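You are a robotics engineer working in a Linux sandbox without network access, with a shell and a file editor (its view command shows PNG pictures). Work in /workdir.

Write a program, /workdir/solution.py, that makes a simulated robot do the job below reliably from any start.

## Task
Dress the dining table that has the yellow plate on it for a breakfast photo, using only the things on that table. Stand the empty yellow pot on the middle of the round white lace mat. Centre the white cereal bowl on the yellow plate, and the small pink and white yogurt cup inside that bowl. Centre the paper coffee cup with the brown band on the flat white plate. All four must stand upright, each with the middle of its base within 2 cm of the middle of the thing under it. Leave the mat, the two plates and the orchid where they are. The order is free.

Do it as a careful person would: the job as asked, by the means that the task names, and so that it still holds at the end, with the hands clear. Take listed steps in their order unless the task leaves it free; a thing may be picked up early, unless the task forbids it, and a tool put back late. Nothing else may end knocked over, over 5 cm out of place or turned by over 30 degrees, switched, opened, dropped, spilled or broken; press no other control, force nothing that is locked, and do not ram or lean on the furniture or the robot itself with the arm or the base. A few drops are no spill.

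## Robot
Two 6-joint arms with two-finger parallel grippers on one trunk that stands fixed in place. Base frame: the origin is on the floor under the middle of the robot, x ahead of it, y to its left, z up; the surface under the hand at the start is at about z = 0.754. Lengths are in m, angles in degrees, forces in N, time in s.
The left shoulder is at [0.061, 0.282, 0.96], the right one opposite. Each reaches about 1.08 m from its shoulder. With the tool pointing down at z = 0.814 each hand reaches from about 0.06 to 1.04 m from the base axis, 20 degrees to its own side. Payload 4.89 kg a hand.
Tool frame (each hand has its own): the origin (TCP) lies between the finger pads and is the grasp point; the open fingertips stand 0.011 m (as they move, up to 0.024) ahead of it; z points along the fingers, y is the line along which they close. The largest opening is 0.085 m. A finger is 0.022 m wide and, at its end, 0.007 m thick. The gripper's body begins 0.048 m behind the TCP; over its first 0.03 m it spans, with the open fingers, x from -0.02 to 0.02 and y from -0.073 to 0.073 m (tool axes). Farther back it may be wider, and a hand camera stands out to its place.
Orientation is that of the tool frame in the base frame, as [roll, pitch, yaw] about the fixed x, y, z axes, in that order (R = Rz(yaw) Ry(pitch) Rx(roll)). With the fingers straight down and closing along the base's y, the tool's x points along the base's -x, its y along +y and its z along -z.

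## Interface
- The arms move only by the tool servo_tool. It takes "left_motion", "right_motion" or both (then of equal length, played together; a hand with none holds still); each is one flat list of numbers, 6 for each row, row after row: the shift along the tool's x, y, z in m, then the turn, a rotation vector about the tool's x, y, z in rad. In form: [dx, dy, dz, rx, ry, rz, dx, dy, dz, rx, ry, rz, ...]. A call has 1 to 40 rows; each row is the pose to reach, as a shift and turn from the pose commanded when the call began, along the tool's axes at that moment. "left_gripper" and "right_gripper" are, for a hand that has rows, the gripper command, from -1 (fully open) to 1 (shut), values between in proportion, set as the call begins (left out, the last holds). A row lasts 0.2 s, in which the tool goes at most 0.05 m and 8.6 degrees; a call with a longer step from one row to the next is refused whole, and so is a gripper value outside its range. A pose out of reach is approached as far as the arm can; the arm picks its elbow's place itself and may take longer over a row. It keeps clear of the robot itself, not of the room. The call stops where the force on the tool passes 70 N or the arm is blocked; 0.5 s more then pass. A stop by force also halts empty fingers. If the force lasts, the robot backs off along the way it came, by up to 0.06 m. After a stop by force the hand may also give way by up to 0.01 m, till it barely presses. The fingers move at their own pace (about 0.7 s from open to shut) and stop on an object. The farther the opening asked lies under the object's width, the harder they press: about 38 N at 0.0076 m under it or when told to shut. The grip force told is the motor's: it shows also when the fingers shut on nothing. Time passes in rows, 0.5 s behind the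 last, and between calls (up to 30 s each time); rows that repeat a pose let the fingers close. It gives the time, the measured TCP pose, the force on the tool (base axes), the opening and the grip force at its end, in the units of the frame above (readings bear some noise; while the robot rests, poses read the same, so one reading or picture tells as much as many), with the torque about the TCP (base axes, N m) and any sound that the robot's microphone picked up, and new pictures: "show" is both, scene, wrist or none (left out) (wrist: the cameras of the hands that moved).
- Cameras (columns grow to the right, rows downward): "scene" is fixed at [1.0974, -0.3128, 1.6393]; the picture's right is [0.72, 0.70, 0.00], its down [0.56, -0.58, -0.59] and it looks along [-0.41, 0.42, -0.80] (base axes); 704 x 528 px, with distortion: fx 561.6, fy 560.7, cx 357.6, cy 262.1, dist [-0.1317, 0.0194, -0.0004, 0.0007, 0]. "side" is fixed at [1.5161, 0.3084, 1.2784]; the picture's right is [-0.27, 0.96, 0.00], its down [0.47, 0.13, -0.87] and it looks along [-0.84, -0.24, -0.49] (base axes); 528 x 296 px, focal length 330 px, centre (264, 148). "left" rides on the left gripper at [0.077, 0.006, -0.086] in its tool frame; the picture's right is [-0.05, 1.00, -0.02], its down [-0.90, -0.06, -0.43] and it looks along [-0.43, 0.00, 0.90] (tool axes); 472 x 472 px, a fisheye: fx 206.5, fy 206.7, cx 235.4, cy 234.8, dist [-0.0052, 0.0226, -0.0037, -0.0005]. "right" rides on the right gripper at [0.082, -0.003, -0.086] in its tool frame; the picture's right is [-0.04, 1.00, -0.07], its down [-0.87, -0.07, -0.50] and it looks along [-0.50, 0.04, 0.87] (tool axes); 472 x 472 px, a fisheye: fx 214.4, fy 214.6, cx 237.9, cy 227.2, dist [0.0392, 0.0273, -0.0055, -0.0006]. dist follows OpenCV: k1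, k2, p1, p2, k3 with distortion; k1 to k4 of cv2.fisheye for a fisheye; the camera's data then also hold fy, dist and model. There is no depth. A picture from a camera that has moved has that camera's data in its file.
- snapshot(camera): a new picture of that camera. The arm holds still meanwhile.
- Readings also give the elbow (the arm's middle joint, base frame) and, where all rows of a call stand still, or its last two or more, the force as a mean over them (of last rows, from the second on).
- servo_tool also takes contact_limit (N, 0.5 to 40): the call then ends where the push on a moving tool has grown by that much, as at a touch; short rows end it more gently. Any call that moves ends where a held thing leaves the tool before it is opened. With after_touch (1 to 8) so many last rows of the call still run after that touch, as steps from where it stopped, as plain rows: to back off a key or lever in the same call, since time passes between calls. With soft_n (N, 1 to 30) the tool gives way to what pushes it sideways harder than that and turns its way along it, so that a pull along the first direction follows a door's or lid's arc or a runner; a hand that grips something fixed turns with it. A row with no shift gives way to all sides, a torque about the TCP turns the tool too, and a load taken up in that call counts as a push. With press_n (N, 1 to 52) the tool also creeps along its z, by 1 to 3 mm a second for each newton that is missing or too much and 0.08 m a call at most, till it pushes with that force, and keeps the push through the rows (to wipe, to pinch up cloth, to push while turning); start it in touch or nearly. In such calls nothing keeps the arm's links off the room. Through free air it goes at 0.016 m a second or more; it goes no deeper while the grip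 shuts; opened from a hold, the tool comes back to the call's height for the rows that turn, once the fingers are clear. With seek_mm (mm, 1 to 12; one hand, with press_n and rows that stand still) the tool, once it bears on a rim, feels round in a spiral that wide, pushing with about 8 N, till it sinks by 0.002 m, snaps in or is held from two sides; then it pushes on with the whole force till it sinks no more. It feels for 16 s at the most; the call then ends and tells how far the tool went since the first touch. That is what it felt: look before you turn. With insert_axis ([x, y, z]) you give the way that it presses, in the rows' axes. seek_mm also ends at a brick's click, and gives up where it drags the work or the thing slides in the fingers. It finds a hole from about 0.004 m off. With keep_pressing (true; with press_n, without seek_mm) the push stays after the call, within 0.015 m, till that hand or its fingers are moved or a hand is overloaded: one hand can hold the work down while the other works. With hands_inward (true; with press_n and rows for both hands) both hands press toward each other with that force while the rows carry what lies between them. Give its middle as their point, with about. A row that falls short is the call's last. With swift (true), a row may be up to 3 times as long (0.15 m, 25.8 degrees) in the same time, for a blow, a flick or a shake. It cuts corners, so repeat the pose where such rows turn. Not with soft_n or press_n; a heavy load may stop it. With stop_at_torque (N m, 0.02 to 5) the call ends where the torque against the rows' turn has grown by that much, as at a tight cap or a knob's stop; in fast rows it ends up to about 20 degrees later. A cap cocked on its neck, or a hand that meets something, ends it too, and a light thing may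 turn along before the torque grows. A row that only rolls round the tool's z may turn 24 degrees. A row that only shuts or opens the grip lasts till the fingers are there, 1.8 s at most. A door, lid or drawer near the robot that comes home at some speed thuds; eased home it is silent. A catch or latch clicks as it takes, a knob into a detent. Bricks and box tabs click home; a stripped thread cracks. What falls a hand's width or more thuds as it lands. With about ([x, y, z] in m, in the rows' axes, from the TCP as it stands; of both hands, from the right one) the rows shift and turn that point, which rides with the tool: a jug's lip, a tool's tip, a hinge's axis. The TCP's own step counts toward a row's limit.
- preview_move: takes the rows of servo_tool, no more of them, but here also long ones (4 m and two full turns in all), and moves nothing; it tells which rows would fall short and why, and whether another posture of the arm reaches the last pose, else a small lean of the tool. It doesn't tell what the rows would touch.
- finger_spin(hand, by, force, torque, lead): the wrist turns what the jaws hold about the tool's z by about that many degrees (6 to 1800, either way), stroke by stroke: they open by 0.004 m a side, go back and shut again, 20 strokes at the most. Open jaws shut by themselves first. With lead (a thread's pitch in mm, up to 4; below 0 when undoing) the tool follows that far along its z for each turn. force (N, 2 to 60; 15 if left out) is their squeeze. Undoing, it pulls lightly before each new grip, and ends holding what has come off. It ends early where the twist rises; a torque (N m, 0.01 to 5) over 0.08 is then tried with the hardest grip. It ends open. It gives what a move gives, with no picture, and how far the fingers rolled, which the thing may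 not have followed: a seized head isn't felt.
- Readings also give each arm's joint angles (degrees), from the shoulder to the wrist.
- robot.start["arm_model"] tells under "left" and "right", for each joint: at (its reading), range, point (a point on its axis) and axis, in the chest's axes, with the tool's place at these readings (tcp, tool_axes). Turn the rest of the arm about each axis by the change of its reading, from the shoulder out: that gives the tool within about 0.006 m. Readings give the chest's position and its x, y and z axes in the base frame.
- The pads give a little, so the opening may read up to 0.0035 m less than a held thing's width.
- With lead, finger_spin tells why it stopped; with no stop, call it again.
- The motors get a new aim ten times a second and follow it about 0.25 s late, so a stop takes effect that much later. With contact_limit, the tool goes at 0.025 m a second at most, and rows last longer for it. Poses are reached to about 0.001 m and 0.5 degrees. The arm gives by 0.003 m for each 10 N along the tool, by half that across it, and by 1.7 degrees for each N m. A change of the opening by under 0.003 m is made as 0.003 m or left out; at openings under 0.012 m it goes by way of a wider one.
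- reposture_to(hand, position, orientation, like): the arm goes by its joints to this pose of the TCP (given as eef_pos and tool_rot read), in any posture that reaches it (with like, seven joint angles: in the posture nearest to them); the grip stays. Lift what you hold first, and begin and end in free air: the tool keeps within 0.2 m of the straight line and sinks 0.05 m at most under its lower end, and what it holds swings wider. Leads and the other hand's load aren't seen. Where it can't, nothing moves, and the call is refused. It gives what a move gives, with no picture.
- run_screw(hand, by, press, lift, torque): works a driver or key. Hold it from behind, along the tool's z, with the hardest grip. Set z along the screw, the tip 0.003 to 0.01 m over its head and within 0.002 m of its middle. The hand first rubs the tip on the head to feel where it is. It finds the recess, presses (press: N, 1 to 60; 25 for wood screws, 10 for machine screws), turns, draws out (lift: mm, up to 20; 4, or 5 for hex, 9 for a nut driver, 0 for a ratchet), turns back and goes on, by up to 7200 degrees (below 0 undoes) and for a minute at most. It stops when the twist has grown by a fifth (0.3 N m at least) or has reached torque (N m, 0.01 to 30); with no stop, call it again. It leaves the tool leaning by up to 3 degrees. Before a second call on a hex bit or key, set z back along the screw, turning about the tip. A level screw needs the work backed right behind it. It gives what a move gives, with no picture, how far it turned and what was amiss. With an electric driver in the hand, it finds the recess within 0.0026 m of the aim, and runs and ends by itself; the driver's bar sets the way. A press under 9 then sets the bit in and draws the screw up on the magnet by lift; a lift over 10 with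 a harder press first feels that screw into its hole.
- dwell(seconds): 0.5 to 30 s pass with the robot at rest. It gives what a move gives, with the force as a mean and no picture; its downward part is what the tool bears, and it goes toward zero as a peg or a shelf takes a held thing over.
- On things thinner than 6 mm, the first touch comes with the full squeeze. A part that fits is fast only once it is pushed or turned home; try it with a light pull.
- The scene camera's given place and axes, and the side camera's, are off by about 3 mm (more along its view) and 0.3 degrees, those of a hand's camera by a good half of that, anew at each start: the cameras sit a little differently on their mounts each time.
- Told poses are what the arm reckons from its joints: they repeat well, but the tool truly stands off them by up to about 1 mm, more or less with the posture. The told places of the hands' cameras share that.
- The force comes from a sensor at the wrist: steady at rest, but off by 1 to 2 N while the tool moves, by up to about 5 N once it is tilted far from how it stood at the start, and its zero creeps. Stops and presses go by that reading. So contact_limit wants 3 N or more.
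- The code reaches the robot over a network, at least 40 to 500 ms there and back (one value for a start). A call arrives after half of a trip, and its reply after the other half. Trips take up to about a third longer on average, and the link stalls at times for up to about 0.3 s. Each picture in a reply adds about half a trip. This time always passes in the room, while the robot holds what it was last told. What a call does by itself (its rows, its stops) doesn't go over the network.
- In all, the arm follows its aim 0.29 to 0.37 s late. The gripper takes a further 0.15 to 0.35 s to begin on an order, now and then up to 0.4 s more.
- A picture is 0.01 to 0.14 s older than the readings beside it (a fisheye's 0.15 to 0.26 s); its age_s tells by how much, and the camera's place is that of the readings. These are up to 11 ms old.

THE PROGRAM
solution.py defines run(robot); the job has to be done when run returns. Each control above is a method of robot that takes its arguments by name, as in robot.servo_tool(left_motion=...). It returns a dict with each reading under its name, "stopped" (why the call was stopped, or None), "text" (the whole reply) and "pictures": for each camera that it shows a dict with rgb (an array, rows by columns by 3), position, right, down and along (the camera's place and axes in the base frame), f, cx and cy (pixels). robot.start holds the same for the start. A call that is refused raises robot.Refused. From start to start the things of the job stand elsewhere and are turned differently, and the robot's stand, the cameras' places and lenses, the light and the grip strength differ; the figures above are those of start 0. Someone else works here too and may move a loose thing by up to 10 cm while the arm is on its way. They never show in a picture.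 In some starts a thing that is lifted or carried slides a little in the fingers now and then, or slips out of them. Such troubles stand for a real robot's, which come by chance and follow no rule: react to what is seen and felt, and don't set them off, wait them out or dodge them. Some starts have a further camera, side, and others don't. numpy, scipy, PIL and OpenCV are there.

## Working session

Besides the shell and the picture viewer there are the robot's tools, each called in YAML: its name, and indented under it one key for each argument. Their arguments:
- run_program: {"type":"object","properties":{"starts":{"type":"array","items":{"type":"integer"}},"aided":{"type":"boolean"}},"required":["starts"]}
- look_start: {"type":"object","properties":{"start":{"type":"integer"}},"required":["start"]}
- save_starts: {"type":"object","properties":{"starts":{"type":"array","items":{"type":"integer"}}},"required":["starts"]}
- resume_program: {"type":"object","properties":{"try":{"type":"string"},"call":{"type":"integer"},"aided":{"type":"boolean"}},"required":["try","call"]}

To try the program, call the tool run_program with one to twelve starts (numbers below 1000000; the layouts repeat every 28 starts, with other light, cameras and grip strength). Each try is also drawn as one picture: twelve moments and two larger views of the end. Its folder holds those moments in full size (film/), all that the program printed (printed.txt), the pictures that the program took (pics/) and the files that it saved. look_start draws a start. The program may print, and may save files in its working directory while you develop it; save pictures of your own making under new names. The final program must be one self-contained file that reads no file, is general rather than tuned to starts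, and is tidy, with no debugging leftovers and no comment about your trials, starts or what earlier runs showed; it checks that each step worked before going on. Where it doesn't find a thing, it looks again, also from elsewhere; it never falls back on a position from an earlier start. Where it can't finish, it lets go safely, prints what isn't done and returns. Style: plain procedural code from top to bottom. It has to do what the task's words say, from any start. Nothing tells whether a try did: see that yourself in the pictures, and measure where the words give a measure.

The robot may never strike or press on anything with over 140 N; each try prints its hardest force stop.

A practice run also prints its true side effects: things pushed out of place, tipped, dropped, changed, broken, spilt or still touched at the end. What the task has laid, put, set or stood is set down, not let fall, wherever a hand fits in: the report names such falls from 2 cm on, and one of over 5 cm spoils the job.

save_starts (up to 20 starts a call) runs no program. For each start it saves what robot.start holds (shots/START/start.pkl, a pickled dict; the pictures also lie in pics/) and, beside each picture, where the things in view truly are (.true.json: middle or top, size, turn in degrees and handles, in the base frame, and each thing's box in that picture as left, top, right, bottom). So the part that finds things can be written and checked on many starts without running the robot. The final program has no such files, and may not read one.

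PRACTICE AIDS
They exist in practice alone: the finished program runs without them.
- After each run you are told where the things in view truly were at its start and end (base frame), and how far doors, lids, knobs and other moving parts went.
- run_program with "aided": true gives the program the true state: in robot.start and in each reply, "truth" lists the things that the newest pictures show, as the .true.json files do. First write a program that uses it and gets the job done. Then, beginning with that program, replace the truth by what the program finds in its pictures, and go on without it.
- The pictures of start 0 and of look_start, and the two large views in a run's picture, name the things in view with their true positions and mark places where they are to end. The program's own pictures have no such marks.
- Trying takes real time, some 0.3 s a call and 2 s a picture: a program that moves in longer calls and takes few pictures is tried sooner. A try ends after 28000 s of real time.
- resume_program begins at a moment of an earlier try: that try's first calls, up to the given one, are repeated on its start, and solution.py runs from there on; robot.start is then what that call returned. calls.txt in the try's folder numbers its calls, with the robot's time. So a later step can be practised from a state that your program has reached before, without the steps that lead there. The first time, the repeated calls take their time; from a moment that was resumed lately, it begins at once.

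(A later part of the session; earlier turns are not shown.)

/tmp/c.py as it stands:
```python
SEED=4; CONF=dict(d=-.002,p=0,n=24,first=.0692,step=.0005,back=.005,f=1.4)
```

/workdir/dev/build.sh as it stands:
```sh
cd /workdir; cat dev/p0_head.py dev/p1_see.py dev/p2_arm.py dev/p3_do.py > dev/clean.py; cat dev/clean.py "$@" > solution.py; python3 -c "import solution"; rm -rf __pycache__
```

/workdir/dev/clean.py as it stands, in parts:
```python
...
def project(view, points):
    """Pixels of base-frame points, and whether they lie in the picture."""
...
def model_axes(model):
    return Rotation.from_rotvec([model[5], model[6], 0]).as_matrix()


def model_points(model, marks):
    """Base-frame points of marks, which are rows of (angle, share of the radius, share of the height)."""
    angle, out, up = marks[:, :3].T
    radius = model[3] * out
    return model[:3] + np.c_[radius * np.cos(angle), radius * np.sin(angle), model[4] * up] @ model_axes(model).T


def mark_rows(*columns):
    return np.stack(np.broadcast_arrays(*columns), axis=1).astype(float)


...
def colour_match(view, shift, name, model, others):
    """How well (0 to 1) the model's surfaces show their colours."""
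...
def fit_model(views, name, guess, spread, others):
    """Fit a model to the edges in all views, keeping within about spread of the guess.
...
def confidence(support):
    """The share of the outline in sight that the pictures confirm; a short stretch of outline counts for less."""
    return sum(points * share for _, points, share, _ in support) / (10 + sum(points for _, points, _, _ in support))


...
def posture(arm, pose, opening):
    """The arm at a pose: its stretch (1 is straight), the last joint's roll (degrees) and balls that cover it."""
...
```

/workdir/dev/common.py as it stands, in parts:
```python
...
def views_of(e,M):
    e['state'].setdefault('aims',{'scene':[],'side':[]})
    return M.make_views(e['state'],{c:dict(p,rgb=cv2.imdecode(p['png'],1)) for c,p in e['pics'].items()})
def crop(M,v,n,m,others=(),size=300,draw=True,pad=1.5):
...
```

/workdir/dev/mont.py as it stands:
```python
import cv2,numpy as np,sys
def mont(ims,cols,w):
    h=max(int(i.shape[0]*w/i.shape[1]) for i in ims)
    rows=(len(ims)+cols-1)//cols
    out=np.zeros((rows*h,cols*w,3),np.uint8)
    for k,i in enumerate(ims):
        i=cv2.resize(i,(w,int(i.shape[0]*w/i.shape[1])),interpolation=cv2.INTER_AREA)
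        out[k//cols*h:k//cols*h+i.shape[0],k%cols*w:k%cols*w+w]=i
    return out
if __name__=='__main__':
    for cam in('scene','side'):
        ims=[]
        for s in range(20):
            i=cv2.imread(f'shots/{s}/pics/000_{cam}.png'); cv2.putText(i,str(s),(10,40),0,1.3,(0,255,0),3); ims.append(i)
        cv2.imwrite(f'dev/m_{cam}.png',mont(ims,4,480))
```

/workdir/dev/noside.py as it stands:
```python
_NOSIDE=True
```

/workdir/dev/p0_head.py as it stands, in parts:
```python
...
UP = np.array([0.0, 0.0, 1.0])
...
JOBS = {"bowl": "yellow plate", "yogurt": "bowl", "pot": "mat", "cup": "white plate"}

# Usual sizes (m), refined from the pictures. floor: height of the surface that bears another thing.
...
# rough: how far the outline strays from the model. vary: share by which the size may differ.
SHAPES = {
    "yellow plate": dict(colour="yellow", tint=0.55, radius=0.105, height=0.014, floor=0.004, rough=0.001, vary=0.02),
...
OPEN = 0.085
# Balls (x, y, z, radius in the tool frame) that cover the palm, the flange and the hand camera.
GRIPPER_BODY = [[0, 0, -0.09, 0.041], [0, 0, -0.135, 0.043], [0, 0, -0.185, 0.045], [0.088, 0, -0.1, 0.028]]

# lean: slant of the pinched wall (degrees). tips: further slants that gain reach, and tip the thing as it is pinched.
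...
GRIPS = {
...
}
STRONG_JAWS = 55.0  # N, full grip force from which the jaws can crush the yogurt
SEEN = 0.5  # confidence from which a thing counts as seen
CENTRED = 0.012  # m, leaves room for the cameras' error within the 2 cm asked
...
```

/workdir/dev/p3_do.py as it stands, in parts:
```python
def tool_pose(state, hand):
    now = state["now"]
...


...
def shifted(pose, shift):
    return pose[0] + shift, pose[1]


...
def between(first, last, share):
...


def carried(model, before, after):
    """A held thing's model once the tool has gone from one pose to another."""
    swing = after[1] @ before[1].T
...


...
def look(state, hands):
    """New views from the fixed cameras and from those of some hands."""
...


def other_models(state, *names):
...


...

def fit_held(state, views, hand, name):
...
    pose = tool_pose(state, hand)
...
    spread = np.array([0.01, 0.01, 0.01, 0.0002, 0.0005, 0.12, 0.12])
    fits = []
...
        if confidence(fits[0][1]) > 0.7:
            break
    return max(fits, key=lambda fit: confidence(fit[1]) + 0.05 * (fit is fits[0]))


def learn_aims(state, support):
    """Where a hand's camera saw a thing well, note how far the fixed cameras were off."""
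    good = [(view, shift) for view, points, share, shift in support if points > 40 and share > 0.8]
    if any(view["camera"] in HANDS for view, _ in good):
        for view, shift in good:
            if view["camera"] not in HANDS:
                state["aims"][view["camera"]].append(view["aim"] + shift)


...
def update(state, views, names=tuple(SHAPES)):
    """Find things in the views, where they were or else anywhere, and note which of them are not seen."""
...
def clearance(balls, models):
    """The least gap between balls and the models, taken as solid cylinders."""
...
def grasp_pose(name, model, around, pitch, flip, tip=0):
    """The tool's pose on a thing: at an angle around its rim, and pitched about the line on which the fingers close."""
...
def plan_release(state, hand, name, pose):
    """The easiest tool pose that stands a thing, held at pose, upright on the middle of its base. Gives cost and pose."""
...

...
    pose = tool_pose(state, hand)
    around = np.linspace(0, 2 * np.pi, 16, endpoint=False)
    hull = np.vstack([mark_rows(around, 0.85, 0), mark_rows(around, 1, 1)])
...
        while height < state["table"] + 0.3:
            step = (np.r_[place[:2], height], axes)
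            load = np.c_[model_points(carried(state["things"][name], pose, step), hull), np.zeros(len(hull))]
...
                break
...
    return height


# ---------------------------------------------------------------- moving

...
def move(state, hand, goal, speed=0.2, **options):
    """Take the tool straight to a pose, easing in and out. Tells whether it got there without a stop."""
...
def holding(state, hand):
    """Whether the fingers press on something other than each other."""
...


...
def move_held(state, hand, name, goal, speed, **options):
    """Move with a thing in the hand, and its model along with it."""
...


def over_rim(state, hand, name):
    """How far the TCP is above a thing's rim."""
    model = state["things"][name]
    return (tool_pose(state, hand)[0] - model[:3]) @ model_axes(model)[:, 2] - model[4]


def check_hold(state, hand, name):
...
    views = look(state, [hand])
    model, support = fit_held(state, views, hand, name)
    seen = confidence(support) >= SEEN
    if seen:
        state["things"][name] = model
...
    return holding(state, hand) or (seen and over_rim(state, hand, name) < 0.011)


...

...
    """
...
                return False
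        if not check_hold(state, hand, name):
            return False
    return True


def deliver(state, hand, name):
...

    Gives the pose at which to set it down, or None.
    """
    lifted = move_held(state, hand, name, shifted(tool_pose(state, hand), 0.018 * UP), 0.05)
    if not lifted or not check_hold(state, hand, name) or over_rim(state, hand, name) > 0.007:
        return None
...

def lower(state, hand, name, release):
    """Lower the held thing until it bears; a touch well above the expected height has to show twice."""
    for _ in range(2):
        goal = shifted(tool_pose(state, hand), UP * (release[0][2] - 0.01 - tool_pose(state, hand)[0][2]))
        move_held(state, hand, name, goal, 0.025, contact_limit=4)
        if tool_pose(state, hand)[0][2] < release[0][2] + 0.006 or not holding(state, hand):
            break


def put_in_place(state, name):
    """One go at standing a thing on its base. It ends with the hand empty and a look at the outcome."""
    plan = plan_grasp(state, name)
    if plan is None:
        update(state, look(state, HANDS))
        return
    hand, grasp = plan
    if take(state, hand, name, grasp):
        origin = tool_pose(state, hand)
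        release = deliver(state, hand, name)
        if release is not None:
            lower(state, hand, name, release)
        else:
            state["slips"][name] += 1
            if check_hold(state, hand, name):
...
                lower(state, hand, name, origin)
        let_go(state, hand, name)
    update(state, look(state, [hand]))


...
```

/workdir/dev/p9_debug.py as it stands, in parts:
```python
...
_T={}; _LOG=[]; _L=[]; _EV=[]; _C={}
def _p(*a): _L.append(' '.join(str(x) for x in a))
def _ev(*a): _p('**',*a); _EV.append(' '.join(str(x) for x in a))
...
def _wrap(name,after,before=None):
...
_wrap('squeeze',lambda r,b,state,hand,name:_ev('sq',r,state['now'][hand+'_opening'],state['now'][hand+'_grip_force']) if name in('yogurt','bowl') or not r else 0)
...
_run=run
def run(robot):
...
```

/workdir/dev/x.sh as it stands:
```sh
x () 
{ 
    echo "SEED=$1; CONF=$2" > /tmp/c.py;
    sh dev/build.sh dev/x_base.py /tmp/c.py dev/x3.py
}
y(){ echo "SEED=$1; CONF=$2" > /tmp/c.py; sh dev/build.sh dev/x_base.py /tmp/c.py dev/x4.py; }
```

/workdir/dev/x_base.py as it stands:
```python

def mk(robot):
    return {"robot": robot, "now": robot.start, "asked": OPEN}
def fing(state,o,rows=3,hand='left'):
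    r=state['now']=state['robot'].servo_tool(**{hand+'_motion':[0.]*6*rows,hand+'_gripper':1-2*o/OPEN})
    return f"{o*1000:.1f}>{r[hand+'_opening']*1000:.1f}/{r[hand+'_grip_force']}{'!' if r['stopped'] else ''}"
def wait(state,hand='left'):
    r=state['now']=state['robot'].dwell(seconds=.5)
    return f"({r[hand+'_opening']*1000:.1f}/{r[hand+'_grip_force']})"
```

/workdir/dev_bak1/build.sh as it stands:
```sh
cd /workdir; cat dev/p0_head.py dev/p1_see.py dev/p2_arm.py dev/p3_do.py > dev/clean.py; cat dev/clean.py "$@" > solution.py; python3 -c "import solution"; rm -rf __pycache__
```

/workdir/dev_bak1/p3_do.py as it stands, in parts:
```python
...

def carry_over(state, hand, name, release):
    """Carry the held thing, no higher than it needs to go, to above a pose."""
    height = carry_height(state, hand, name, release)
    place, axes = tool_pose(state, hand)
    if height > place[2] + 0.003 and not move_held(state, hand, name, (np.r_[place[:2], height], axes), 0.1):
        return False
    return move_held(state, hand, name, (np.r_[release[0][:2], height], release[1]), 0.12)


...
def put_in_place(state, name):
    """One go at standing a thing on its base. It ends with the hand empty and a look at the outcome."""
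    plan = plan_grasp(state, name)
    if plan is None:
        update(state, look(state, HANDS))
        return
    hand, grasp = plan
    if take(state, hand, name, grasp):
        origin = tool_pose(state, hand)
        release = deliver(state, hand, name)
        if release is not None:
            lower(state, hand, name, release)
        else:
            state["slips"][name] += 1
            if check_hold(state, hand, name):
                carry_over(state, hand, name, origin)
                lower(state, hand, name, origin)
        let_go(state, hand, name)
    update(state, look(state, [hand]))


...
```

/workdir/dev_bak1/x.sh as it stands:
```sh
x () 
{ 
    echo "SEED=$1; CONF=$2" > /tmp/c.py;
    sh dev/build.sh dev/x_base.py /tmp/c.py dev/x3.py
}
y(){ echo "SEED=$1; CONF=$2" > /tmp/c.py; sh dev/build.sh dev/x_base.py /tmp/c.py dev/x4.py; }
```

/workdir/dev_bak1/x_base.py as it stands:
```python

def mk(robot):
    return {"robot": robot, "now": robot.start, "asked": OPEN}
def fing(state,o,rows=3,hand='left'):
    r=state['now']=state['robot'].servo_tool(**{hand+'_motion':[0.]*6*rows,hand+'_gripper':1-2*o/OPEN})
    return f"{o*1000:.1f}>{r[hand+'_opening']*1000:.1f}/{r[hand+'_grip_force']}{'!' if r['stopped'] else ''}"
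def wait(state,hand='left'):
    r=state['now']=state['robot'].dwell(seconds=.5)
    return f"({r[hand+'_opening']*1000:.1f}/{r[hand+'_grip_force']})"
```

```bash
cd /workdir && python3 - <<'E'
p=open('dev/p0_head.py').read()
a=p.index("# lean: slant"); b=p.index("STRONG_JAWS")
p=p[:a]+'''# lean: slant of the pinched wall (degrees). tips: further slants that gain reach, and tip the thing as it is pinched.
# out: the grasp point's share of the rim's radius. depth: its way under the rim. stride: way carried between looks.
GRIPS = {
    "bowl": dict(lean=32, tips=(0, 14, 28), out=0.87, depth=0.008, opening=0.035, stride=0.03),
    "pot": dict(lean=10, tips=(0,), out=0.88, depth=0.008, opening=0.035, stride=0.03),
    "cup": dict(lean=8, tips=(0,), out=0.89, depth=0.011, opening=0.035, stride=0.03),
    "yogurt": dict(lean=0, tips=(0,), out=0.0, depth=-0.002, opening=OPEN, stride=0.08),
}
'''+p[b:]
a=p.index("# Usual sizes"); b=p.index("SHAPES = {")
p=p[:a]+'''# Usual sizes (m), refined from the pictures. floor: height of the surface that bears another thing.
# wall: radius at the foot and at the top, as shares of the rim's. lip: share of that radius where the colour is read.
# band: its colour, and its ends as shares of the height. tint: how far the rim shows by colour, not by whiteness.
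# rough: how far the outline strays from the model. vary: share by which the size may differ.
'''+p[b:]
open('dev/p0_head.py','w').write(p)
d=open('dev/p3_do.py').read()
def swap(first,nxt,new):
    global d
    a=d.index(first); b=d.index(nxt,a); d=d[:a]+new+d[b:]
swap('def carry_height(','# ---------------------------------------------------------------- moving','''def carry_height(state, hand, name, goal):
    """The lowest TCP height at which the arm and what it holds pass clear of everything on the way to above a pose."""
    pose = tool_pose(state, hand)
    around = np.linspace(0, 2 * np.pi, 16, endpoint=False)
    hull = np.vstack([mark_rows(around, 0.85, 0), mark_rows(around, 1, 1)])
    height = pose[0][2] - state["things"][name][2] + state["table"]
    for share in np.linspace(0, 1, 6):
        place, axes = between(pose, goal, share)
        while height < state["table"] + 0.3:
            step = (np.r_[place[:2], height], axes)
            load = np.c_[model_points(carried(state["things"][name], pose, step), hull), np.zeros(len(hull))]
            balls = np.vstack([load, posture(state["arms"][hand], step, state["now"][hand + "_opening"])[2]])
            if min(clearance(balls, other_models(state, name)), load[:, 2].min() - state["table"]) > 0.015:
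                break
            height += 0.002
    return height


''')
swap('def carry_over(','def over_rim(','')
swap('def check_hold(','def lower(','''def check_hold(state, hand, name):
    """See how a thing sits in the fingers and where its base is now. Tells whether it is felt or seen to be held."""
    views = look(state, [hand])
    model, support = fit_held(state, views, hand, name)
    seen = confidence(support) >= SEEN
    if seen:
        state["things"][name] = model
    update(state, views, [JOBS[name]])
    return holding(state, hand) or (seen and over_rim(state, hand, name) < 0.011)


def carry(state, hand, name, goal):
    """Carry the held thing to above a pose, no higher than it needs to go. Tells whether it came along.

    It goes in strides with a look after each, so that a thing which slides down is raised before it ploughs on.
    """
    first = tool_pose(state, hand)
    count = 1 + int(np.linalg.norm(goal[0][:2] - first[0][:2]) / GRIPS[name]["stride"])
    for share in np.arange(1, count + 1) / count:
        pose, step = tool_pose(state, hand), between(first, goal, share)
        height = carry_height(state, hand, name, step)
        for place, axes in [pose, step] if height > pose[0][2] + 0.005 else [step]:
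            if not move_held(state, hand, name, (np.r_[place[:2], height], axes), 0.1):
                return False
        if not check_hold(state, hand, name):
            return False
    return True


def deliver(state, hand, name):
    """Lift a thing a little and, if it stays in the fingers, bring it upright over the middle of its base.

    Gives the pose at which to set it down, or None.
    """
    lifted = move_held(state, hand, name, shifted(tool_pose(state, hand), 0.018 * UP), 0.05)
    if not lifted or not check_hold(state, hand, name) or over_rim(state, hand, name) > 0.007:
        return None
    for tolerance in (0.003, 0.003, 0.004, 0.006, 0.009, CENTRED):
        model, release = state["things"][name], plan_release(state, hand, name, tool_pose(state, hand))[1]
        aside, leaning = np.linalg.norm(model[:2] - state["things"][JOBS[name]][:2]), np.linalg.norm(model[5:])
        if max(aside, leaning * max(model[3:5])) < tolerance:
            return release
        if release is None or not carry(state, hand, name, release):
            break
    return None


''')
d=d.replace("carry_over(state, hand, name, origin)","carry(state, hand, name, origin)")
swap('def fit_held(','def learn_aims(','''def fit_held(state, views, hand, name):
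    """Fit a thing in the fingers: as it last sat in them or, if that fits badly, slid down or swung about them."""
    pose = tool_pose(state, hand)
    slides = [shifted(pose, -way * UP) for way in (0, 0.015, 0.03)]
    swings = Rotation.from_euler("xy", [(12, 0), (-12, 0), (0, 15), (0, -15)], degrees=True).as_matrix()
    spread = np.array([0.01, 0.01, 0.01, 0.0002, 0.0005, 0.12, 0.12])
    fits = []
    for seat in slides + [(pose[0], pose[1] @ swing) for swing in swings]:
        fits.append(fit_model(views, name, carried(state["things"][name], pose, seat), spread, other_models(state, name)))
        if confidence(fits[0][1]) > 0.7:
            break
    return max(fits, key=lambda fit: confidence(fit[1]) + 0.05 * (fit is fits[0]))


''')
open('dev/p3_do.py','w').write(d)
g=open('dev/p9_debug.py').read()
a=g.index('def _slide('); b=g.index('_run=run')
g=g[:a]+'''def _slide(r,b,state,views,hand,name):
    m=r[0]; d=m-state['things'][name]; e=np.zeros(3)
    if name in _T: e=(m[:3]+model_axes(m)[:,2]*m[4]/2-_T[name]['centre'])*1000
    _p('    inhand',name,np.round(d[:3]*1000),np.round(np.degrees(m[5:])),round(confidence(r[1]),2),'err',np.round(e))
    if np.linalg.norm(d[:3])>.009 or abs(d[2])>.005 or np.linalg.norm(d[5:])>.1 or confidence(r[1])<SEEN: _ev('SLID',len(_LOG)-1,name,np.round(d[:3]*1000),np.round(np.degrees(d[5:])),round(confidence(r[1]),2))
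_wrap('fit_held',_slide)
'''+g[b:]
open('dev/p9_debug.py','w').write(g)
E
grep -n "carry_over" dev/p*.py; sh dev/build.sh dev/p8_resume.py dev/noside.py dev/p9_debug.py; cat dev/x4.py; sed -n 95,106p runs/048_start130/calls.txt
```

```text
def ytruth(robot):
    r=robot.snapshot(camera='side'); t=[t for t in r['truth'] if 'yog' in t['name']][0]
    return np.r_[t['centre'][:2],t['foot_top_z'][0],.035,.062,0,0],t['yaw']
def run(robot):
    s=mk(robot); p=tool_pose(s,'left'); rng=np.random.default_rng(SEED); y=p[1][:,1]
    a0=np.degrees(np.arctan2(y[1],y[0])); heard=[]
    class R:
        def servo_tool(self,**k):
            r=robot.servo_tool(**k); heard.append('crack' in r['text']); return r
    s['robot']=R()
    a0=min((a0,a0+180),key=lambda a:np.linalg.norm(grasp_pose('yogurt',np.r_[0,0,0,.035,.062,0,0],a,0,0)[1]-p[1]))
    c=CONF; out=[]; GRIPS['yogurt']['depth']=c['d']; first=c['first']
    for k in range(c['n']):
        if k%3==0: m,yaw=ytruth(robot)
        a=a0+rng.uniform(-18,18); off=rng.normal(0,.0012,3)
        pose=shifted(grasp_pose('yogurt',m,a,c['p'],0),off)
        move(s,'left',pose,.1); ev=''; f0=s['now']['left_force'][2]
        for o in first-c['step']*np.arange(15):
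            r=fing(s,o); ev+='!'*('!' in r)
            if s['now']['left_grip_force']>c['f'] or any(heard): break
            fing(s,min(OPEN,o+c['back']),1)
        if not any(heard):
            move(s,'left',shifted(pose,UP*.008),.05); move(s,'left',shifted(pose,[-.03,.03,.008]),.15); move(s,'left',shifted(pose,UP*.008),.15)
            r+=f"L{s['now']['left_force'][2]-f0:.1f}/{s['now']['left_grip_force']}"
            move(s,'left',shifted(pose,-UP*.004),.03); r+=f"P{s['now']['left_force'][2]-f0:.1f}"
        out.append(f'{round((a-yaw)%36)}:{ev}{r}'); yy=pose[1][:2,1]; m[:2]+=yy*(yy@off[:2])
        fing(s,.085,1); pass
        if any(heard) or o<.0645: break
    print(c,'CRACK' if any(heard) else 'ok',k+1,*out)
95 173.5 s snapshot
96 177.7 s servo_tool
97 178.0 s snapshot
98 178.4 s snapshot
99 181.2 s servo_tool
100 183.0 s servo_tool
101 183.3 s snapshot
102 183.7 s snapshot
103 186.1 s servo_tool
104 190.1 s servo_tool
105 190.4 s snapshot
106 190.8 s snapshot
```

run_program:
  starts: [126,127,130,118]
  aided: true

```text
start 126: the program ran to its end; ended at 279 s after 196 calls; force stops 0; side effects: none; picture: runs/049_start126/film.png
truly, at the start (base frame, m): short crock middle [0.806, 0.275, 0.817], turned -139.0 degrees; plastic lace doily middle [0.838, 0.495, 0.763], turned -139.0 degrees; cereal bowl middle [0.746, 0.753, 0.787], turned -139.0 degrees; waffle plate middle [0.552, 0.605, 0.77], turned -139.0 degrees; yogurt cup middle [0.544, 0.805, 0.794], turned -139.0 degrees; paper coffee cup middle [0.64, 0.158, 0.817], turned -139.0 degrees; breakfast plate middle [0.562, 0.365, 0.77], turned -139.0 degrees
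truly, at the end (base frame, m): short crock middle [0.837, 0.499, 0.818], turned -141.0 degrees; plastic lace doily middle [0.838, 0.495, 0.763], turned -139.0 degrees; cereal bowl middle [0.551, 0.606, 0.791], turned -142.0 degrees; waffle plate middle [0.552, 0.606, 0.77], turned -139.0 degrees; yogurt cup middle [0.552, 0.604, 0.801], turned -138.0 degrees; paper coffee cup middle [0.563, 0.365, 0.821], turned -140.0 degrees; breakfast plate middle [0.562, 0.366, 0.77], turned -139.0 degrees
The table is dressed.
bowl | sq True 0.005 56.8 | yogurt | sq True 0.0673 3.0 | pot | cup | SLID 41 cup [-2.  2.  6.] [2. 0.] 0.55 | look 41 off cup:0.55(-0,-1,10)t3/1 | SLID 42 cup [ 1. -1. -5.] [-1.  0.] 0.42 | look 42 off cup:0.42(-1,-1,9)t3/0 | SLID 43 cup [ 2. -1. -6.] [-2.  0.] 0.52 | SLID 44 cup [-0. -0. -0.] [-0. -0.] 0.47 | cpu 27

start 127: the program ran to its end; ended at 295 s after 199 calls; force stops 0; side effects: none; picture: runs/049_start127/film.png
truly, at the start (base frame, m): short crock middle [0.795, 0.337, 0.819], turned -135.0 degrees; plastic lace doily middle [0.813, 0.558, 0.761], turned -135.0 degrees; cereal bowl middle [0.705, 0.81, 0.786], turned -135.0 degrees; waffle plate middle [0.52, 0.65, 0.769], turned -135.0 degrees; yogurt cup middle [0.499, 0.849, 0.792], turned -135.0 degrees; paper coffee cup middle [0.637, 0.21, 0.815], turned -135.0 degrees; breakfast plate middle [0.545, 0.411, 0.769], turned -135.0 degrees
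truly, at the end (base frame, m): short crock middle [0.813, 0.557, 0.82], turned -129.0 degrees; plastic lace doily middle [0.813, 0.558, 0.761], turned -135.0 degrees; cereal bowl middle [0.522, 0.65, 0.789], turned -140.0 degrees; waffle plate middle [0.522, 0.651, 0.769], turned -136.0 degrees; yogurt cup middle [0.519, 0.647, 0.8], turned -135.0 degrees; paper coffee cup middle [0.547, 0.411, 0.819], turned -142.0 degrees; breakfast plate middle [0.545, 0.412, 0.769], turned -135.0 degrees
The table is dressed.
bowl | sq True 0.0052 75.5 | yogurt | sq True 0.0655 3.5 | pot | cup | cpu 24

start 130: the program ran to its end; ended at 268 s after 193 calls; force stops 0; side effects: none; picture: runs/049_start130/film.png
truly, at the start (base frame, m): short crock middle [0.774, -0.212, 0.805], turned -175.0 degrees; plastic lace doily middle [0.929, -0.053, 0.75], turned -175.0 degrees; cereal bowl middle [1.005, 0.211, 0.775], turned -175.0 degrees; waffle plate middle [0.761, 0.204, 0.758], turned -175.0 degrees; yogurt cup middle [0.871, 0.371, 0.781], turned -175.0 degrees; paper coffee cup middle [0.572, -0.21, 0.804], turned -175.0 degrees; breakfast plate middle [0.629, 0.004, 0.758], turned -175.0 degrees
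truly, at the end (base frame, m): short crock middle [0.935, -0.044, 0.806], turned -178.0 degrees; plastic lace doily middle [0.929, -0.052, 0.75], turned -175.0 degrees; cereal bowl middle [0.764, 0.207, 0.778], turned -170.0 degrees; waffle plate middle [0.761, 0.204, 0.758], turned -175.0 degrees; yogurt cup middle [0.765, 0.205, 0.789], turned -180.0 degrees; paper coffee cup middle [0.625, 0.003, 0.808], turned -180.0 degrees; breakfast plate middle [0.629, 0.004, 0.758], turned -175.0 degrees
The table is dressed.
bowl | sq True 0.0041 51.4 | yogurt | sq True 0.0667 8.7 | pot | SLID 32 pot [ 8. -0.  7.] [-0. -5.] 0.77 | cup | cpu 24

start 118: the program ran to its end; ended at 328 s after 235 calls; force stops 0; side effects: none; picture: runs/049_start118/film.png
truly, at the start (base frame, m): short crock middle [0.753, -0.257, 0.816], turned -177.0 degrees; plastic lace doily middle [0.914, -0.104, 0.762], turned -177.0 degrees; cereal bowl middle [1.002, 0.155, 0.787], turned -177.0 degrees; waffle plate middle [0.758, 0.159, 0.77], turned -177.0 degrees; yogurt cup middle [0.875, 0.321, 0.793], turned -177.0 degrees; paper coffee cup middle [0.551, -0.247, 0.816], turned -177.0 degrees; breakfast plate middle [0.617, -0.036, 0.77], turned -177.0 degrees
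truly, at the end (base frame, m): short crock middle [0.914, -0.103, 0.817], turned -173.0 degrees; plastic lace doily middle [0.915, -0.104, 0.762], turned -177.0 degrees; cereal bowl middle [0.759, 0.16, 0.791], turned 178.0 degrees; waffle plate middle [0.758, 0.159, 0.77], turned -177.0 degrees; yogurt cup middle [0.758, 0.163, 0.801], turned -180.0 degrees; paper coffee cup middle [0.618, -0.034, 0.82], turned -174.0 degrees; breakfast plate middle [0.617, -0.036, 0.77], turned -177.0 degrees
The table is dressed.
bowl | sq True 0.0028 78.0 | yogurt | sq True 0.0664 2.6 | SLID 18 yogurt [  1.  -1. -17.] [-1. -1.] 0.68 | yogurt | sq True 0.0656 5.1 | pot | cup | cpu 27
```

```bash
cd /workdir && awk '/\*\* pot/{f=1} /\*\* cup/{f=0} f' runs/049_start130/trace.txt | grep -v '^look' | sed -E 's/^ +yell.*(mat[^ ]*).*(pot[^ ]*).*/      \1 \2/' | cut -c1-130 | sed -n '1,13p;28,60p'; grep "inhand cup" runs/049_start1{26,27,30,18}/trace.txt | sed -E 's/.*start([0-9]+).*\] ([0-9.]+) err (.*)/\1 \2 \3/' | tr -d '.' | tr '\n' ';'
python3 - <<'E'
import sys; sys.path.insert(0,'/workdir/dev')
from common import *
from mont import mont
import clean as M
ims=[]
L=load('049_start126')
for k in (40,41,42):
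    e=L[k]; V=views_of(e,M); st=e['state']
    m,sup=M.fit_held(st,V,'left','cup'); o=M.other_models(st,'cup')
    print(k,m[3:5],[(x[0]['camera'],x[1],round(float(x[2]),2),M.colour_match(x[0],x[3],'cup',m,o)) for x in sup])
    ims+=[crop(M,v,'cup',m,o,size=400,pad=1.4) for v in V]
cv2.imwrite('/workdir/dev/v.png',mont(ims,6,260))
E
```

```text
** pot ('right', (240, 10, 180, 0))
  move left True t 140.2 [0.48  0.483 1.077] err [-1. -2. -1.] F [0.8, -0.1, 0.8] op 0.0852 0.1 
  fingers right 0.035 0.0355 0.1 [-0.5, 0.3, 0.1] 
  move right True t 146.3 [ 0.738 -0.254  0.947] err [-0. -0. -0.] F [-0.7, 0.3, 0.1] op 0.0355 0.1 
      mat:0.90(-0,1,-2) pot:0.87(-2,-1,-3)
  move right True t 149.1 [ 0.738 -0.253  0.906] err [0. 0. 0.] F [-0.5, 0.4, -0.1] op 0.0355 0.0 
      mat:0.91(0,1,-2) pot:0.86(-1,-2,-4)
  move right True t 153.9 [ 0.752 -0.249  0.848] err [-0. -0. -0.] F [-0.5, 0.4, -0.1] op 0.0355 0.1 
      mat:-1.00(0,1,-2) pot:0.79(-1,-2,-3)
  fingers right 0.0 0.0053 53.3 [-0.3, 0.6, 0.1] 
  move right True t 159.0 [ 0.752 -0.249  0.866] err [0. 0. 1.] F [-0.3, 0.6, -0.9] op 0.0053 53.1 
    inhand pot [1. 0. 1.] [ 2. -1.] 0.76 err [-1. -2. -3.]
      mat:0.91(-0,2,-2) pot:0.76(-1,-2,-3)t2/2
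** SLID 32 pot [ 8. -0.  7.] [-0. -5.] 0.77
      mat:0.90(-1,1,-2) pot:0.77(-1,-1,-3)t5/5
  move right True t 176.0 [ 0.87  -0.125  0.862] err [ 0. -0.  0.] F [-0.7, 0.1, -0.7] op 0.0043 51.9 
    inhand pot [ 0. -0.  0.] [ 0. -5.] 0.8 err [-1. -1. -1.]
      mat:0.85(-1,1,-3) pot:0.80(-1,-1,-1)t5/5
  move right True t 178.8 [ 0.89  -0.105  0.862] err [ 1.  1. -1.] F [-0.6, 0.0, -0.5] op 0.0043 51.9 
    inhand pot [ 0. -0.  0.] [-0. -5.] 0.83 err [-1. -0. -3.]
      mat:0.88(-1,0,-2) pot:0.83(-1,-0,-3)t5/5
  move right True t 181.7 [ 0.91  -0.084  0.862] err [ 0. -0.  0.] F [-0.4, -0.1, -1.0] op 0.0043 52.4 
    inhand pot [ 0. -0.  0.] [-0. -5.] 0.83 err [-1. -1. -2.]
      mat:0.91(-1,-0,-2) pot:0.83(-1,-1,-2)t5/5
  move right True t 184.5 [ 0.908 -0.086  0.861] err [ 0. -0.  0.] F [0.0, 0.4, -0.3] op 0.0043 52.0 
    inhand pot [0. 0. 0.] [ 0. -0.] 0.81 err [-1. -1. -1.]
      mat:0.89(-1,-1,-2) pot:0.81(-1,-1,-1)
  move right False t 187.9 [ 0.908 -0.086  0.833] err [ 0.  0. 11.] F [-0.2, 0.2, 0.2] op 0.0043 52.4 stopped in row 8 (right hand
  fingers right 0.0143 0.0139 0.0 [0.2, 0.4, -0.1] 
  fingers right 0.035 0.0348 0.0 [-0.2, 0.6, 0.1] 
  move right True t 194.0 [ 0.9   -0.088  0.903] err [ 1.  0. -0.] F [-0.6, 0.6, -0.1] op 0.0348 0.2 
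  move right True t 195.6 [ 0.9   -0.088  0.947] err [-0.  0.  0.] F [-0.5, 0.1, -0.4] op 0.0348 0.1 
      mat:0.86(-1,-1,-3) pot:0.89(-1,-1,-3)
126 059 [ 1 -1  4];126 057 [ 1 -1  4];126 055 [-0 -1 10];126 042 [ 1 -1  4];126 052 [ 1 -1  4];126 047 [ 1 -0  4];126 062 [1 1 4];126 063 [ 1 -1  3];126 066 [ 0 -1  3];127 077 [ 2  3 -1];127 077 [ 2  4 -2];127 077 [ 1  4 -2];127 078 [ 2  3 -2];127 08 [ 2  3 -2];127 081 [ 2  4 -2];127 078 [ 2  3 -2];127 08 [ 2  3 -2];127 082 [ 2  3 -2];130 074 [-1 -0 -2];130 076 [-0 -1 -2];130 08 [-1  0 -2];130 083 [-1 -0 -2];130 083 [-1 -0 -2];130 085 [-1 -1 -1];130 084 [-0 -0 -1];130 084 [-1 -0 -1];130 081 [-1 -0 -1];118 087 [ 2 -1  1];118 085 [ 1 -1  0];118 084 [ 2 -1  1];118 08 [ 2 -1  1];118 084 [ 2 -1  0];118 086 [ 2 -1  0];118 084 [ 2 -1  0];118 083 [ 3 -1  0];118 086 [ 2 -1  1];40 [0.04490394 0.1091487 ] [('scene', np.float64(31.3), 0.45, 1.0), ('left', np.float64(54.7), 0.74, np.float32(0.8304904))]
41 [0.04491452 0.10915044] [('scene', np.float64(28.6), 0.49, 1.0), ('left', np.float64(55.7), 0.67, np.float32(0.85321254))]
42 [0.04492107 0.10910672] [('scene', np.float64(34.3), 0.0, np.float32(0.0083471835)), ('left', np.float64(57.4), 0.73, np.float32(0.80995035))]
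```

View /workdir/dev/v.png

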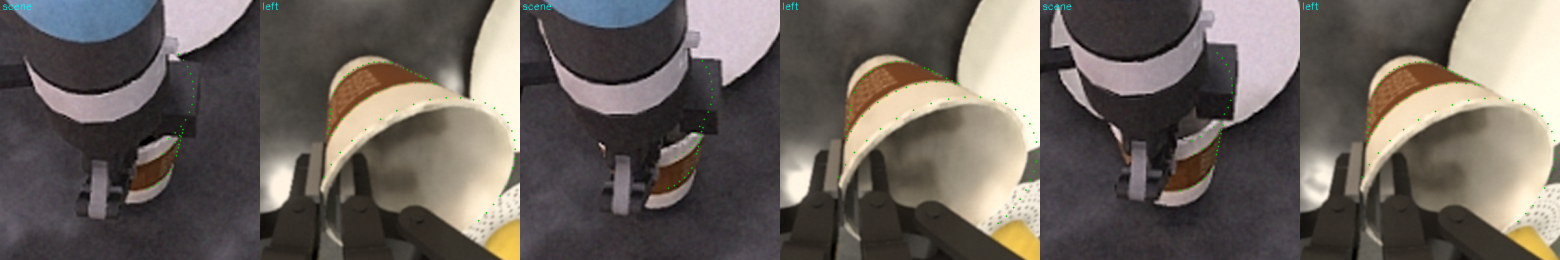

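```bash
cd /workdir && python3 - <<'E'
import sys; sys.path.insert(0,'/workdir/dev')
from common import *
from mont import mont
import clean as M
ims=[]
B=np.array(M.GRIPPER_BODY+[[-0.05,0,-0.07,0.026],[-0.05,0,-0.1,0.026]])
for run,k,cam,h in (('049_start126',40,'scene','left'),('049_start130',32,'scene','right'),('047_start119',3,'side','left'),('047_start119',9,'side','left'),('045_start116',9,'side','left'),('045_start113',9,'scene','left')):
    e=load(run)[k]; v=[v for v in views_of(e,M) if v['camera']==cam][0]; p,a=M.tool_pose(e['state'],h)
    m=np.r_[p-a[:,2]*.08,.05,.01,0,0]; size=300; pad=3
    i=crop(M,v,'cup',m,size=size,pad=pad,draw=False); i=cv2.convertScaleAbs(i,alpha=1.6)
    c=M.project(v,(m[:3]+[0,0,.005])[None])[0][0]; kk=size/(pad*np.hypot(.1,.01)*v['f']/np.linalg.norm(m[:3]-v['position']))
    for j,b in enumerate(B):
        w=p+a@b[:3]; q=M.project(v,w[None])[0][0]
        cv2.circle(i,tuple(np.round((q-c)*kk+size/2).astype(int).tolist()),int(b[3]*v['f']/np.linalg.norm(w-v['position'])*kk),(0,255,0) if j<4 else (0,0,255),1)
    ims.append(i)
cv2.imwrite('/workdir/dev/v.png',mont(ims,6,260))
E
```

```text
(no output)
```

View /workdir/dev/v.png

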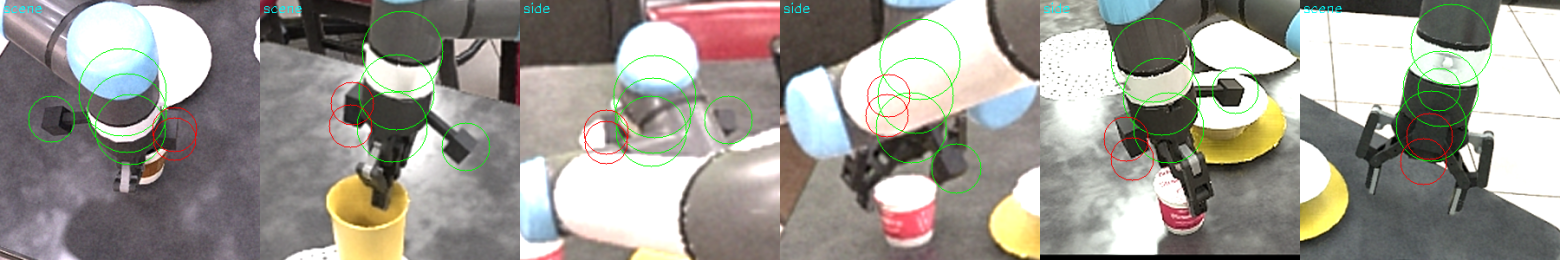

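```bash
cd /workdir && python3 - <<'E'
p=open('dev/p0_head.py').read()
a=p.index("# Balls (x"); b=p.index("\n# lean")
p=p[:a]+'''# Balls (x, y, z, radius in the tool frame) that cover the palm, the flange, the hand camera and the box opposite it.
GRIPPER_BODY = [[0, 0, -0.09, 0.041], [0, 0, -0.135, 0.043], [0, 0, -0.185, 0.045],
                [0.088, 0, -0.1, 0.028], [-0.046, 0, -0.093, 0.028]]
'''+p[b:]
open('dev/p0_head.py','w').write(p)
E
cat runs/04[0-4]*/printed.txt | cut -c1-150; . dev/x.sh; y 71 "dict(d=.008,first=.0705,n=18,p=0,step=.0005,f=1.7,back=.005)"
```

```text
0.0>3.4/88.9
3.9>3.0/88.6 (3.0/88.4) (3.0/88.6) (3.0/88.3) (3.0/88.5)
2.9>3.0/31.1 (3.0/31.6) (3.0/31.6) (3.0/32.2) (3.0/31.8)
2.4>3.0/88.1 (3.0/88.8) (3.0/87.8) (3.0/88.5) (3.0/88.1)
1.9>2.7/88.1 (2.7/87.8) (2.7/87.9) (2.7/88.1) (2.7/87.7)
1.4>2.7/88.1 (2.7/87.5) (2.7/88.1) (2.7/87.9) (2.7/87.8)
0.9>2.7/88.3 (2.7/87.7) (2.7/88.0) (2.7/86.9) (2.7/87.9)
0.0>3.1/22.0
3.6>3.9/0.7 (3.9/0.1) (3.9/0.1) (3.9/0.8) (3.9/0.5)
2.6>3.1/6.0 (3.1/5.6) (3.1/6.2) (3.1/5.7) (3.1/5.5)
2.1>3.1/6.3 (3.1/6.2) (3.1/6.1) (3.1/6.4) (3.1/6.7)
1.6>2.8/21.5 (2.8/22.2) (2.8/22.1) (2.8/21.8) (2.8/21.5)
1.1>2.8/21.3 (2.8/21.9) (2.8/22.1) (2.8/21.9) (2.8/21.9)
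0.6>2.8/22.0 (2.8/21.3) (2.8/21.8) (2.8/21.9) (2.8/22.0)
{'d': -0.002, 'p': 0, 'n': 24, 'first': 0.0692, 'step': 0.0005, 'back': 0.005, 'f': 1.4} ok 24 30:68.2>68.8/1.7L-1.5/1.6P1.1 18:65.2>66.1/2.1L-1.6/2.1
{'d': -0.002, 'p': 0, 'n': 24, 'first': 0.0692, 'step': 0.0005, 'back': 0.005, 'f': 1.4} ok 15 19:65.2>66.0/2.4L-0.3/2.5P5.3 7:68.2>68.8/2.3L-0.9/1.8P
[0.667, -0.014, 0.814] -150.0 1
13.0>12.9/0.2 [-1.2, 0.1, -0.1] [0.669, -0.017, 0.814] -150.0 0
22.0>22.1/0.0 [-1.1, 0.4, -0.3] [0.669, -0.017, 0.814] -150.0 0
35.0>34.7/0.0 [-0.6, 0.4, 0.4] [0.669, -0.017, 0.814] -150.0 0
50.0>49.9/0.2 [-0.8, 0.1, 0.2] [0.669, -0.017, 0.814] -150.0 0
0.01 [-0.4, -0.3, -1.0] [0.669, -0.017, 0.814] -150.0 0
0.02 [-0.7, -0.2, -0.3] [0.669, -0.017, 0.814] -150.0 0
0.03 [-0.9, -0.2, -0.3] [0.669, -0.017, 0.814] -150.0 0
```

resume_program:
  try: "032_start108"
  call: 45
  aided: true

```text
start 108: the program ran to its end; ended at 199 s after 68 calls; force stops 0; side effects: the hand isn't clear of left yogurt; picture: runs/050_start108/film.png
truly, at the start (base frame, m): short crock middle [0.777, -0.21, 0.807], turned -176.0 degrees; plastic lace doily middle [0.934, -0.052, 0.749], turned -176.0 degrees; cereal bowl middle [1.014, 0.21, 0.773], turned -176.0 degrees; waffle plate middle [0.77, 0.207, 0.756], turned -176.0 degrees; yogurt cup middle [0.883, 0.372, 0.779], turned -176.0 degrees; paper coffee cup middle [0.575, -0.205, 0.802], turned -176.0 degrees; breakfast plate middle [0.635, 0.008, 0.756], turned -176.0 degrees
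truly, at the end (base frame, m): short crock middle [0.777, -0.21, 0.807], turned -176.0 degrees; plastic lace doily middle [0.934, -0.052, 0.749], turned -176.0 degrees; cereal bowl middle [0.772, 0.206, 0.777], turned -171.0 degrees; waffle plate middle [0.77, 0.207, 0.756], turned -176.0 degrees; yogurt cup middle [0.885, 0.373, 0.779], turned -177.0 degrees; paper coffee cup middle [0.575, -0.205, 0.802], turned -176.0 degrees; breakfast plate middle [0.635, 0.008, 0.756], turned -176.0 degrees; dining chair middle [1.125, 0.477, 0.413], turned -37.0 degrees
{'d': 0.008, 'first': 0.0705, 'n': 18, 'p': 0, 'step': 0.0005, 'f': 1.7, 'back': 0.005} ok 3 5:67.5>68.0/3.3L-1.2/3.1P3.2 3:68.0>68.4/1.9L-1.6/2.2P1.8 17:64.5>65.4/2.5L-1.5/2.5P2.3
```

```bash
cd /workdir && sed -i 's/o<.0645/o<.0637/' dev/x4.py; . dev/x.sh; y 72 "dict(d=.008,first=.0695,n=24,p=0,step=.0005,f=1.7,back=.005)"
```

```text
(no output)
```

resume_program:
  try: "032_start108"
  call: 45
  aided: true

```text
start 108: the program ran to its end; ended at 810 s after 406 calls; force stops 0; side effects: the hand isn't clear of left yogurt; picture: runs/051_start108/film.png
truly, at the start (base frame, m): short crock middle [0.777, -0.21, 0.807], turned -176.0 degrees; plastic lace doily middle [0.934, -0.052, 0.749], turned -176.0 degrees; cereal bowl middle [1.014, 0.21, 0.773], turned -176.0 degrees; waffle plate middle [0.77, 0.207, 0.756], turned -176.0 degrees; yogurt cup middle [0.883, 0.372, 0.779], turned -176.0 degrees; paper coffee cup middle [0.575, -0.205, 0.802], turned -176.0 degrees; breakfast plate middle [0.635, 0.008, 0.756], turned -176.0 degrees
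truly, at the end (base frame, m): short crock middle [0.777, -0.21, 0.807], turned -176.0 degrees; plastic lace doily middle [0.934, -0.052, 0.749], turned -176.0 degrees; cereal bowl middle [0.772, 0.206, 0.777], turned -171.0 degrees; waffle plate middle [0.77, 0.207, 0.756], turned -176.0 degrees; yogurt cup middle [0.879, 0.369, 0.779], turned -167.0 degrees; paper coffee cup middle [0.575, -0.205, 0.802], turned -176.0 degrees; breakfast plate middle [0.635, 0.008, 0.756], turned -176.0 degrees; dining chair middle [1.125, 0.477, 0.413], turned -37.0 degrees
{'d': 0.008, 'first': 0.0695, 'n': 24, 'p': 0, 'step': 0.0005, 'f': 1.7, 'back': 0.005} ok 24 26:67.5>67.6/1.9L-1.4/1.7P1.3 22:65.5>66.1/2.3L-2.1/2.3P-0.3 6:68.5>68.8/2.3L-1.3/1.6P2.6 17:65.5>65.7/1.8L-0.4/1.3P1.9 20:66.5>66.9/1.9L-0.4/0.0P-0.3 27:66.5>66.9/1.8L-1.8/1.5P-0.2 27:67.5>68.0/2.4L-1.3/2.1P1.6 3:68.5>68.8/2.2L-1.1/1.2P1.8 5:68.5>68.8/2.5L-2.0/1.5P2.5 10:67.5>67.6/1.8L-0.5/1.7P1.8 24:66.5>67.3/2.9L-1.1/2.1P3.6 36:68.0>68.8/2.2L-0.3/2.3P3.7 28:67.5>68.0/2.9L-0.5/1.7P3.4 14:66.5>66.9/1.8L-0.3/1.7P2.2 17:65.5>65.7/2.0L-1.9/1.2P0.6 3:68.5>68.8/2.1L-1.7/1.6P2.0 25:67.0>67.6/2.2L-1.3/0.7P1.9 21:64.5>65.4/2.6L-1.2/2.4P3.6 26:67.0>67.6/2.4L-2.5/2.1P1.1 5:68.5>68.8/2.2L-2.2/2.0P2.2 24:66.5>66.9/2.2L-1.5/1.5P0.0 33:68.5>68.8/2.1L-1.1/0.9P2.0 13:66.5>66.9/2.0L-0.7/1.3P0.7 5:67.5>68.0/2.2L-1.6/1.9P2.6
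```

```bash
cd /workdir && . dev/x.sh; y 73 "dict(d=.008,first=.069,n=30,p=0,step=.0005,f=2.5,back=.005)"
```

```text
(no output)
```

resume_program:
  try: "032_start108"
  call: 45
  aided: true

```text
start 108: the program ran to its end; ended at 109 s after 18 calls; force stops 0; side effects: left yogurt broken; the hand isn't clear of left yogurt; picture: runs/052_start108/film.png
truly, at the start (base frame, m): short crock middle [0.777, -0.21, 0.807], turned -176.0 degrees; plastic lace doily middle [0.934, -0.052, 0.749], turned -176.0 degrees; cereal bowl middle [1.014, 0.21, 0.773], turned -176.0 degrees; waffle plate middle [0.77, 0.207, 0.756], turned -176.0 degrees; yogurt cup middle [0.883, 0.372, 0.779], turned -176.0 degrees; paper coffee cup middle [0.575, -0.205, 0.802], turned -176.0 degrees; breakfast plate middle [0.635, 0.008, 0.756], turned -176.0 degrees
truly, at the end (base frame, m): short crock middle [0.777, -0.21, 0.807], turned -176.0 degrees; plastic lace doily middle [0.934, -0.052, 0.749], turned -176.0 degrees; cereal bowl middle [0.772, 0.206, 0.777], turned -171.0 degrees; waffle plate middle [0.77, 0.207, 0.756], turned -176.0 degrees; yogurt cup middle [0.883, 0.372, 0.779], turned -177.0 degrees; paper coffee cup middle [0.575, -0.205, 0.802], turned -176.0 degrees; breakfast plate middle [0.635, 0.008, 0.756], turned -176.0 degrees; dining chair middle [1.125, 0.477, 0.413], turned -37.0 degrees
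{'d': 0.008, 'first': 0.069, 'n': 30, 'p': 0, 'step': 0.0005, 'f': 2.5, 'back': 0.005} CRACK 1 14:!65.5>65.7/0.5!
```

```bash
cd /workdir && cat > dev/x5.py <<'E'
def ytruth(robot):
    r=robot.snapshot(camera='side'); t=[t for t in r['truth'] if 'yog' in t['name']][0]
    return np.r_[t['centre'][:2],t['foot_top_z'][0],.035,.062,0,0],t['yaw']
def run(robot):
    s=mk(robot); p=tool_pose(s,'left'); y=p[1][:,1]
    a0=np.degrees(np.arctan2(y[1],y[0]))
    a0=min((a0,a0+180),key=lambda a:np.linalg.norm(grasp_pose('yogurt',np.r_[0,0,0,.035,.062,0,0],a,0,0)[1]-p[1]))
    m,yaw=ytruth(robot); z0=m[2]
    for rel in CONF['rel']:
      a=a0+((rel-(a0-yaw))+18)%36-18
      for d in CONF['ds']:
        GRIPS['yogurt']['depth']=d
        pose=grasp_pose('yogurt',m,a,0,0)
        if d==CONF['ds'][0]: move(s,'left',shifted(pose,UP*d),.1)
        ok=move(s,'left',pose,.05,contact_limit=4); f0=s['now']['left_force'][2]
        for o in .0705-.0005*np.arange(22):
            r=fing(s,o)
            if s['now']['left_grip_force']>CONF['f'] or '!' in r: break
            fing(s,o+.005,1)
        f1=s['now']['left_force'][2]
        move(s,'left',shifted(pose,UP*.015),.05); m2,_=ytruth(robot); robot.snapshot(camera='left')
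        print(rel,d,ok,r,f"Fz {f1-f0:.1f} lifted {1000*(m2[2]-z0):.0f} grip {s['now']['left_grip_force']}",s['now'].get('heard'))
        move(s,'left',pose,.03,contact_limit=4); fing(s,.085,2); m,yaw=ytruth(robot)
E
echo "CONF=dict(rel=[2,18],ds=[.008,.02,.026,.031,.036],f=.7)" > /tmp/c.py; sh dev/build.sh dev/x_base.py /tmp/c.py dev/x5.py
```

```text
(no output)
```

resume_program:
  try: "032_start108"
  call: 45
  aided: true

```text
start 108: the program ran to its end; ended at 385 s after 195 calls; force stops 0; side effects: the hand isn't clear of left yogurt; picture: runs/053_start108/film.png
truly, at the start (base frame, m): short crock middle [0.777, -0.21, 0.807], turned -176.0 degrees; plastic lace doily middle [0.934, -0.052, 0.749], turned -176.0 degrees; cereal bowl middle [1.014, 0.21, 0.773], turned -176.0 degrees; waffle plate middle [0.77, 0.207, 0.756], turned -176.0 degrees; yogurt cup middle [0.883, 0.372, 0.779], turned -176.0 degrees; paper coffee cup middle [0.575, -0.205, 0.802], turned -176.0 degrees; breakfast plate middle [0.635, 0.008, 0.756], turned -176.0 degrees
truly, at the end (base frame, m): short crock middle [0.777, -0.21, 0.807], turned -176.0 degrees; plastic lace doily middle [0.934, -0.052, 0.749], turned -176.0 degrees; cereal bowl middle [0.772, 0.206, 0.777], turned -171.0 degrees; waffle plate middle [0.77, 0.207, 0.756], turned -176.0 degrees; yogurt cup middle [0.882, 0.371, 0.779], turned -175.0 degrees; paper coffee cup middle [0.575, -0.205, 0.802], turned -176.0 degrees; breakfast plate middle [0.635, 0.008, 0.756], turned -176.0 degrees; dining chair middle [1.125, 0.477, 0.413], turned -37.0 degrees
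2 0.008 True 68.5>68.8/1.8 Fz 0.6 lifted 14 grip 1.2 None
2 0.02 True 68.5>68.8/1.5 Fz 0.2 lifted 14 grip 1.0 None
2 0.026 True 66.5>66.9/2.2 Fz 0.4 lifted 13 grip 1.7 None
2 0.031 True 68.0>68.0/0.8 Fz 0.3 lifted 6 grip 0.3 None
2 0.036 True 70.5>70.3/3.9 Fz 4.7 lifted 0 grip 0.2 None
18 0.008 True 65.0>65.4/1.9 Fz 0.2 lifted 14 grip 2.0 None
18 0.02 True 65.0>65.4/1.5 Fz 0.1 lifted 14 grip 0.9 None
18 0.026 True 67.0>67.3/0.8 Fz -0.1 lifted 0 grip 0.3 None
18 0.031 True 67.5>68.4/0.8 Fz 3.0 lifted 0 grip 0.2 None
18 0.036 True 70.5>71.1/6.0 Fz 3.8 lifted 0 grip 0.1 None
```

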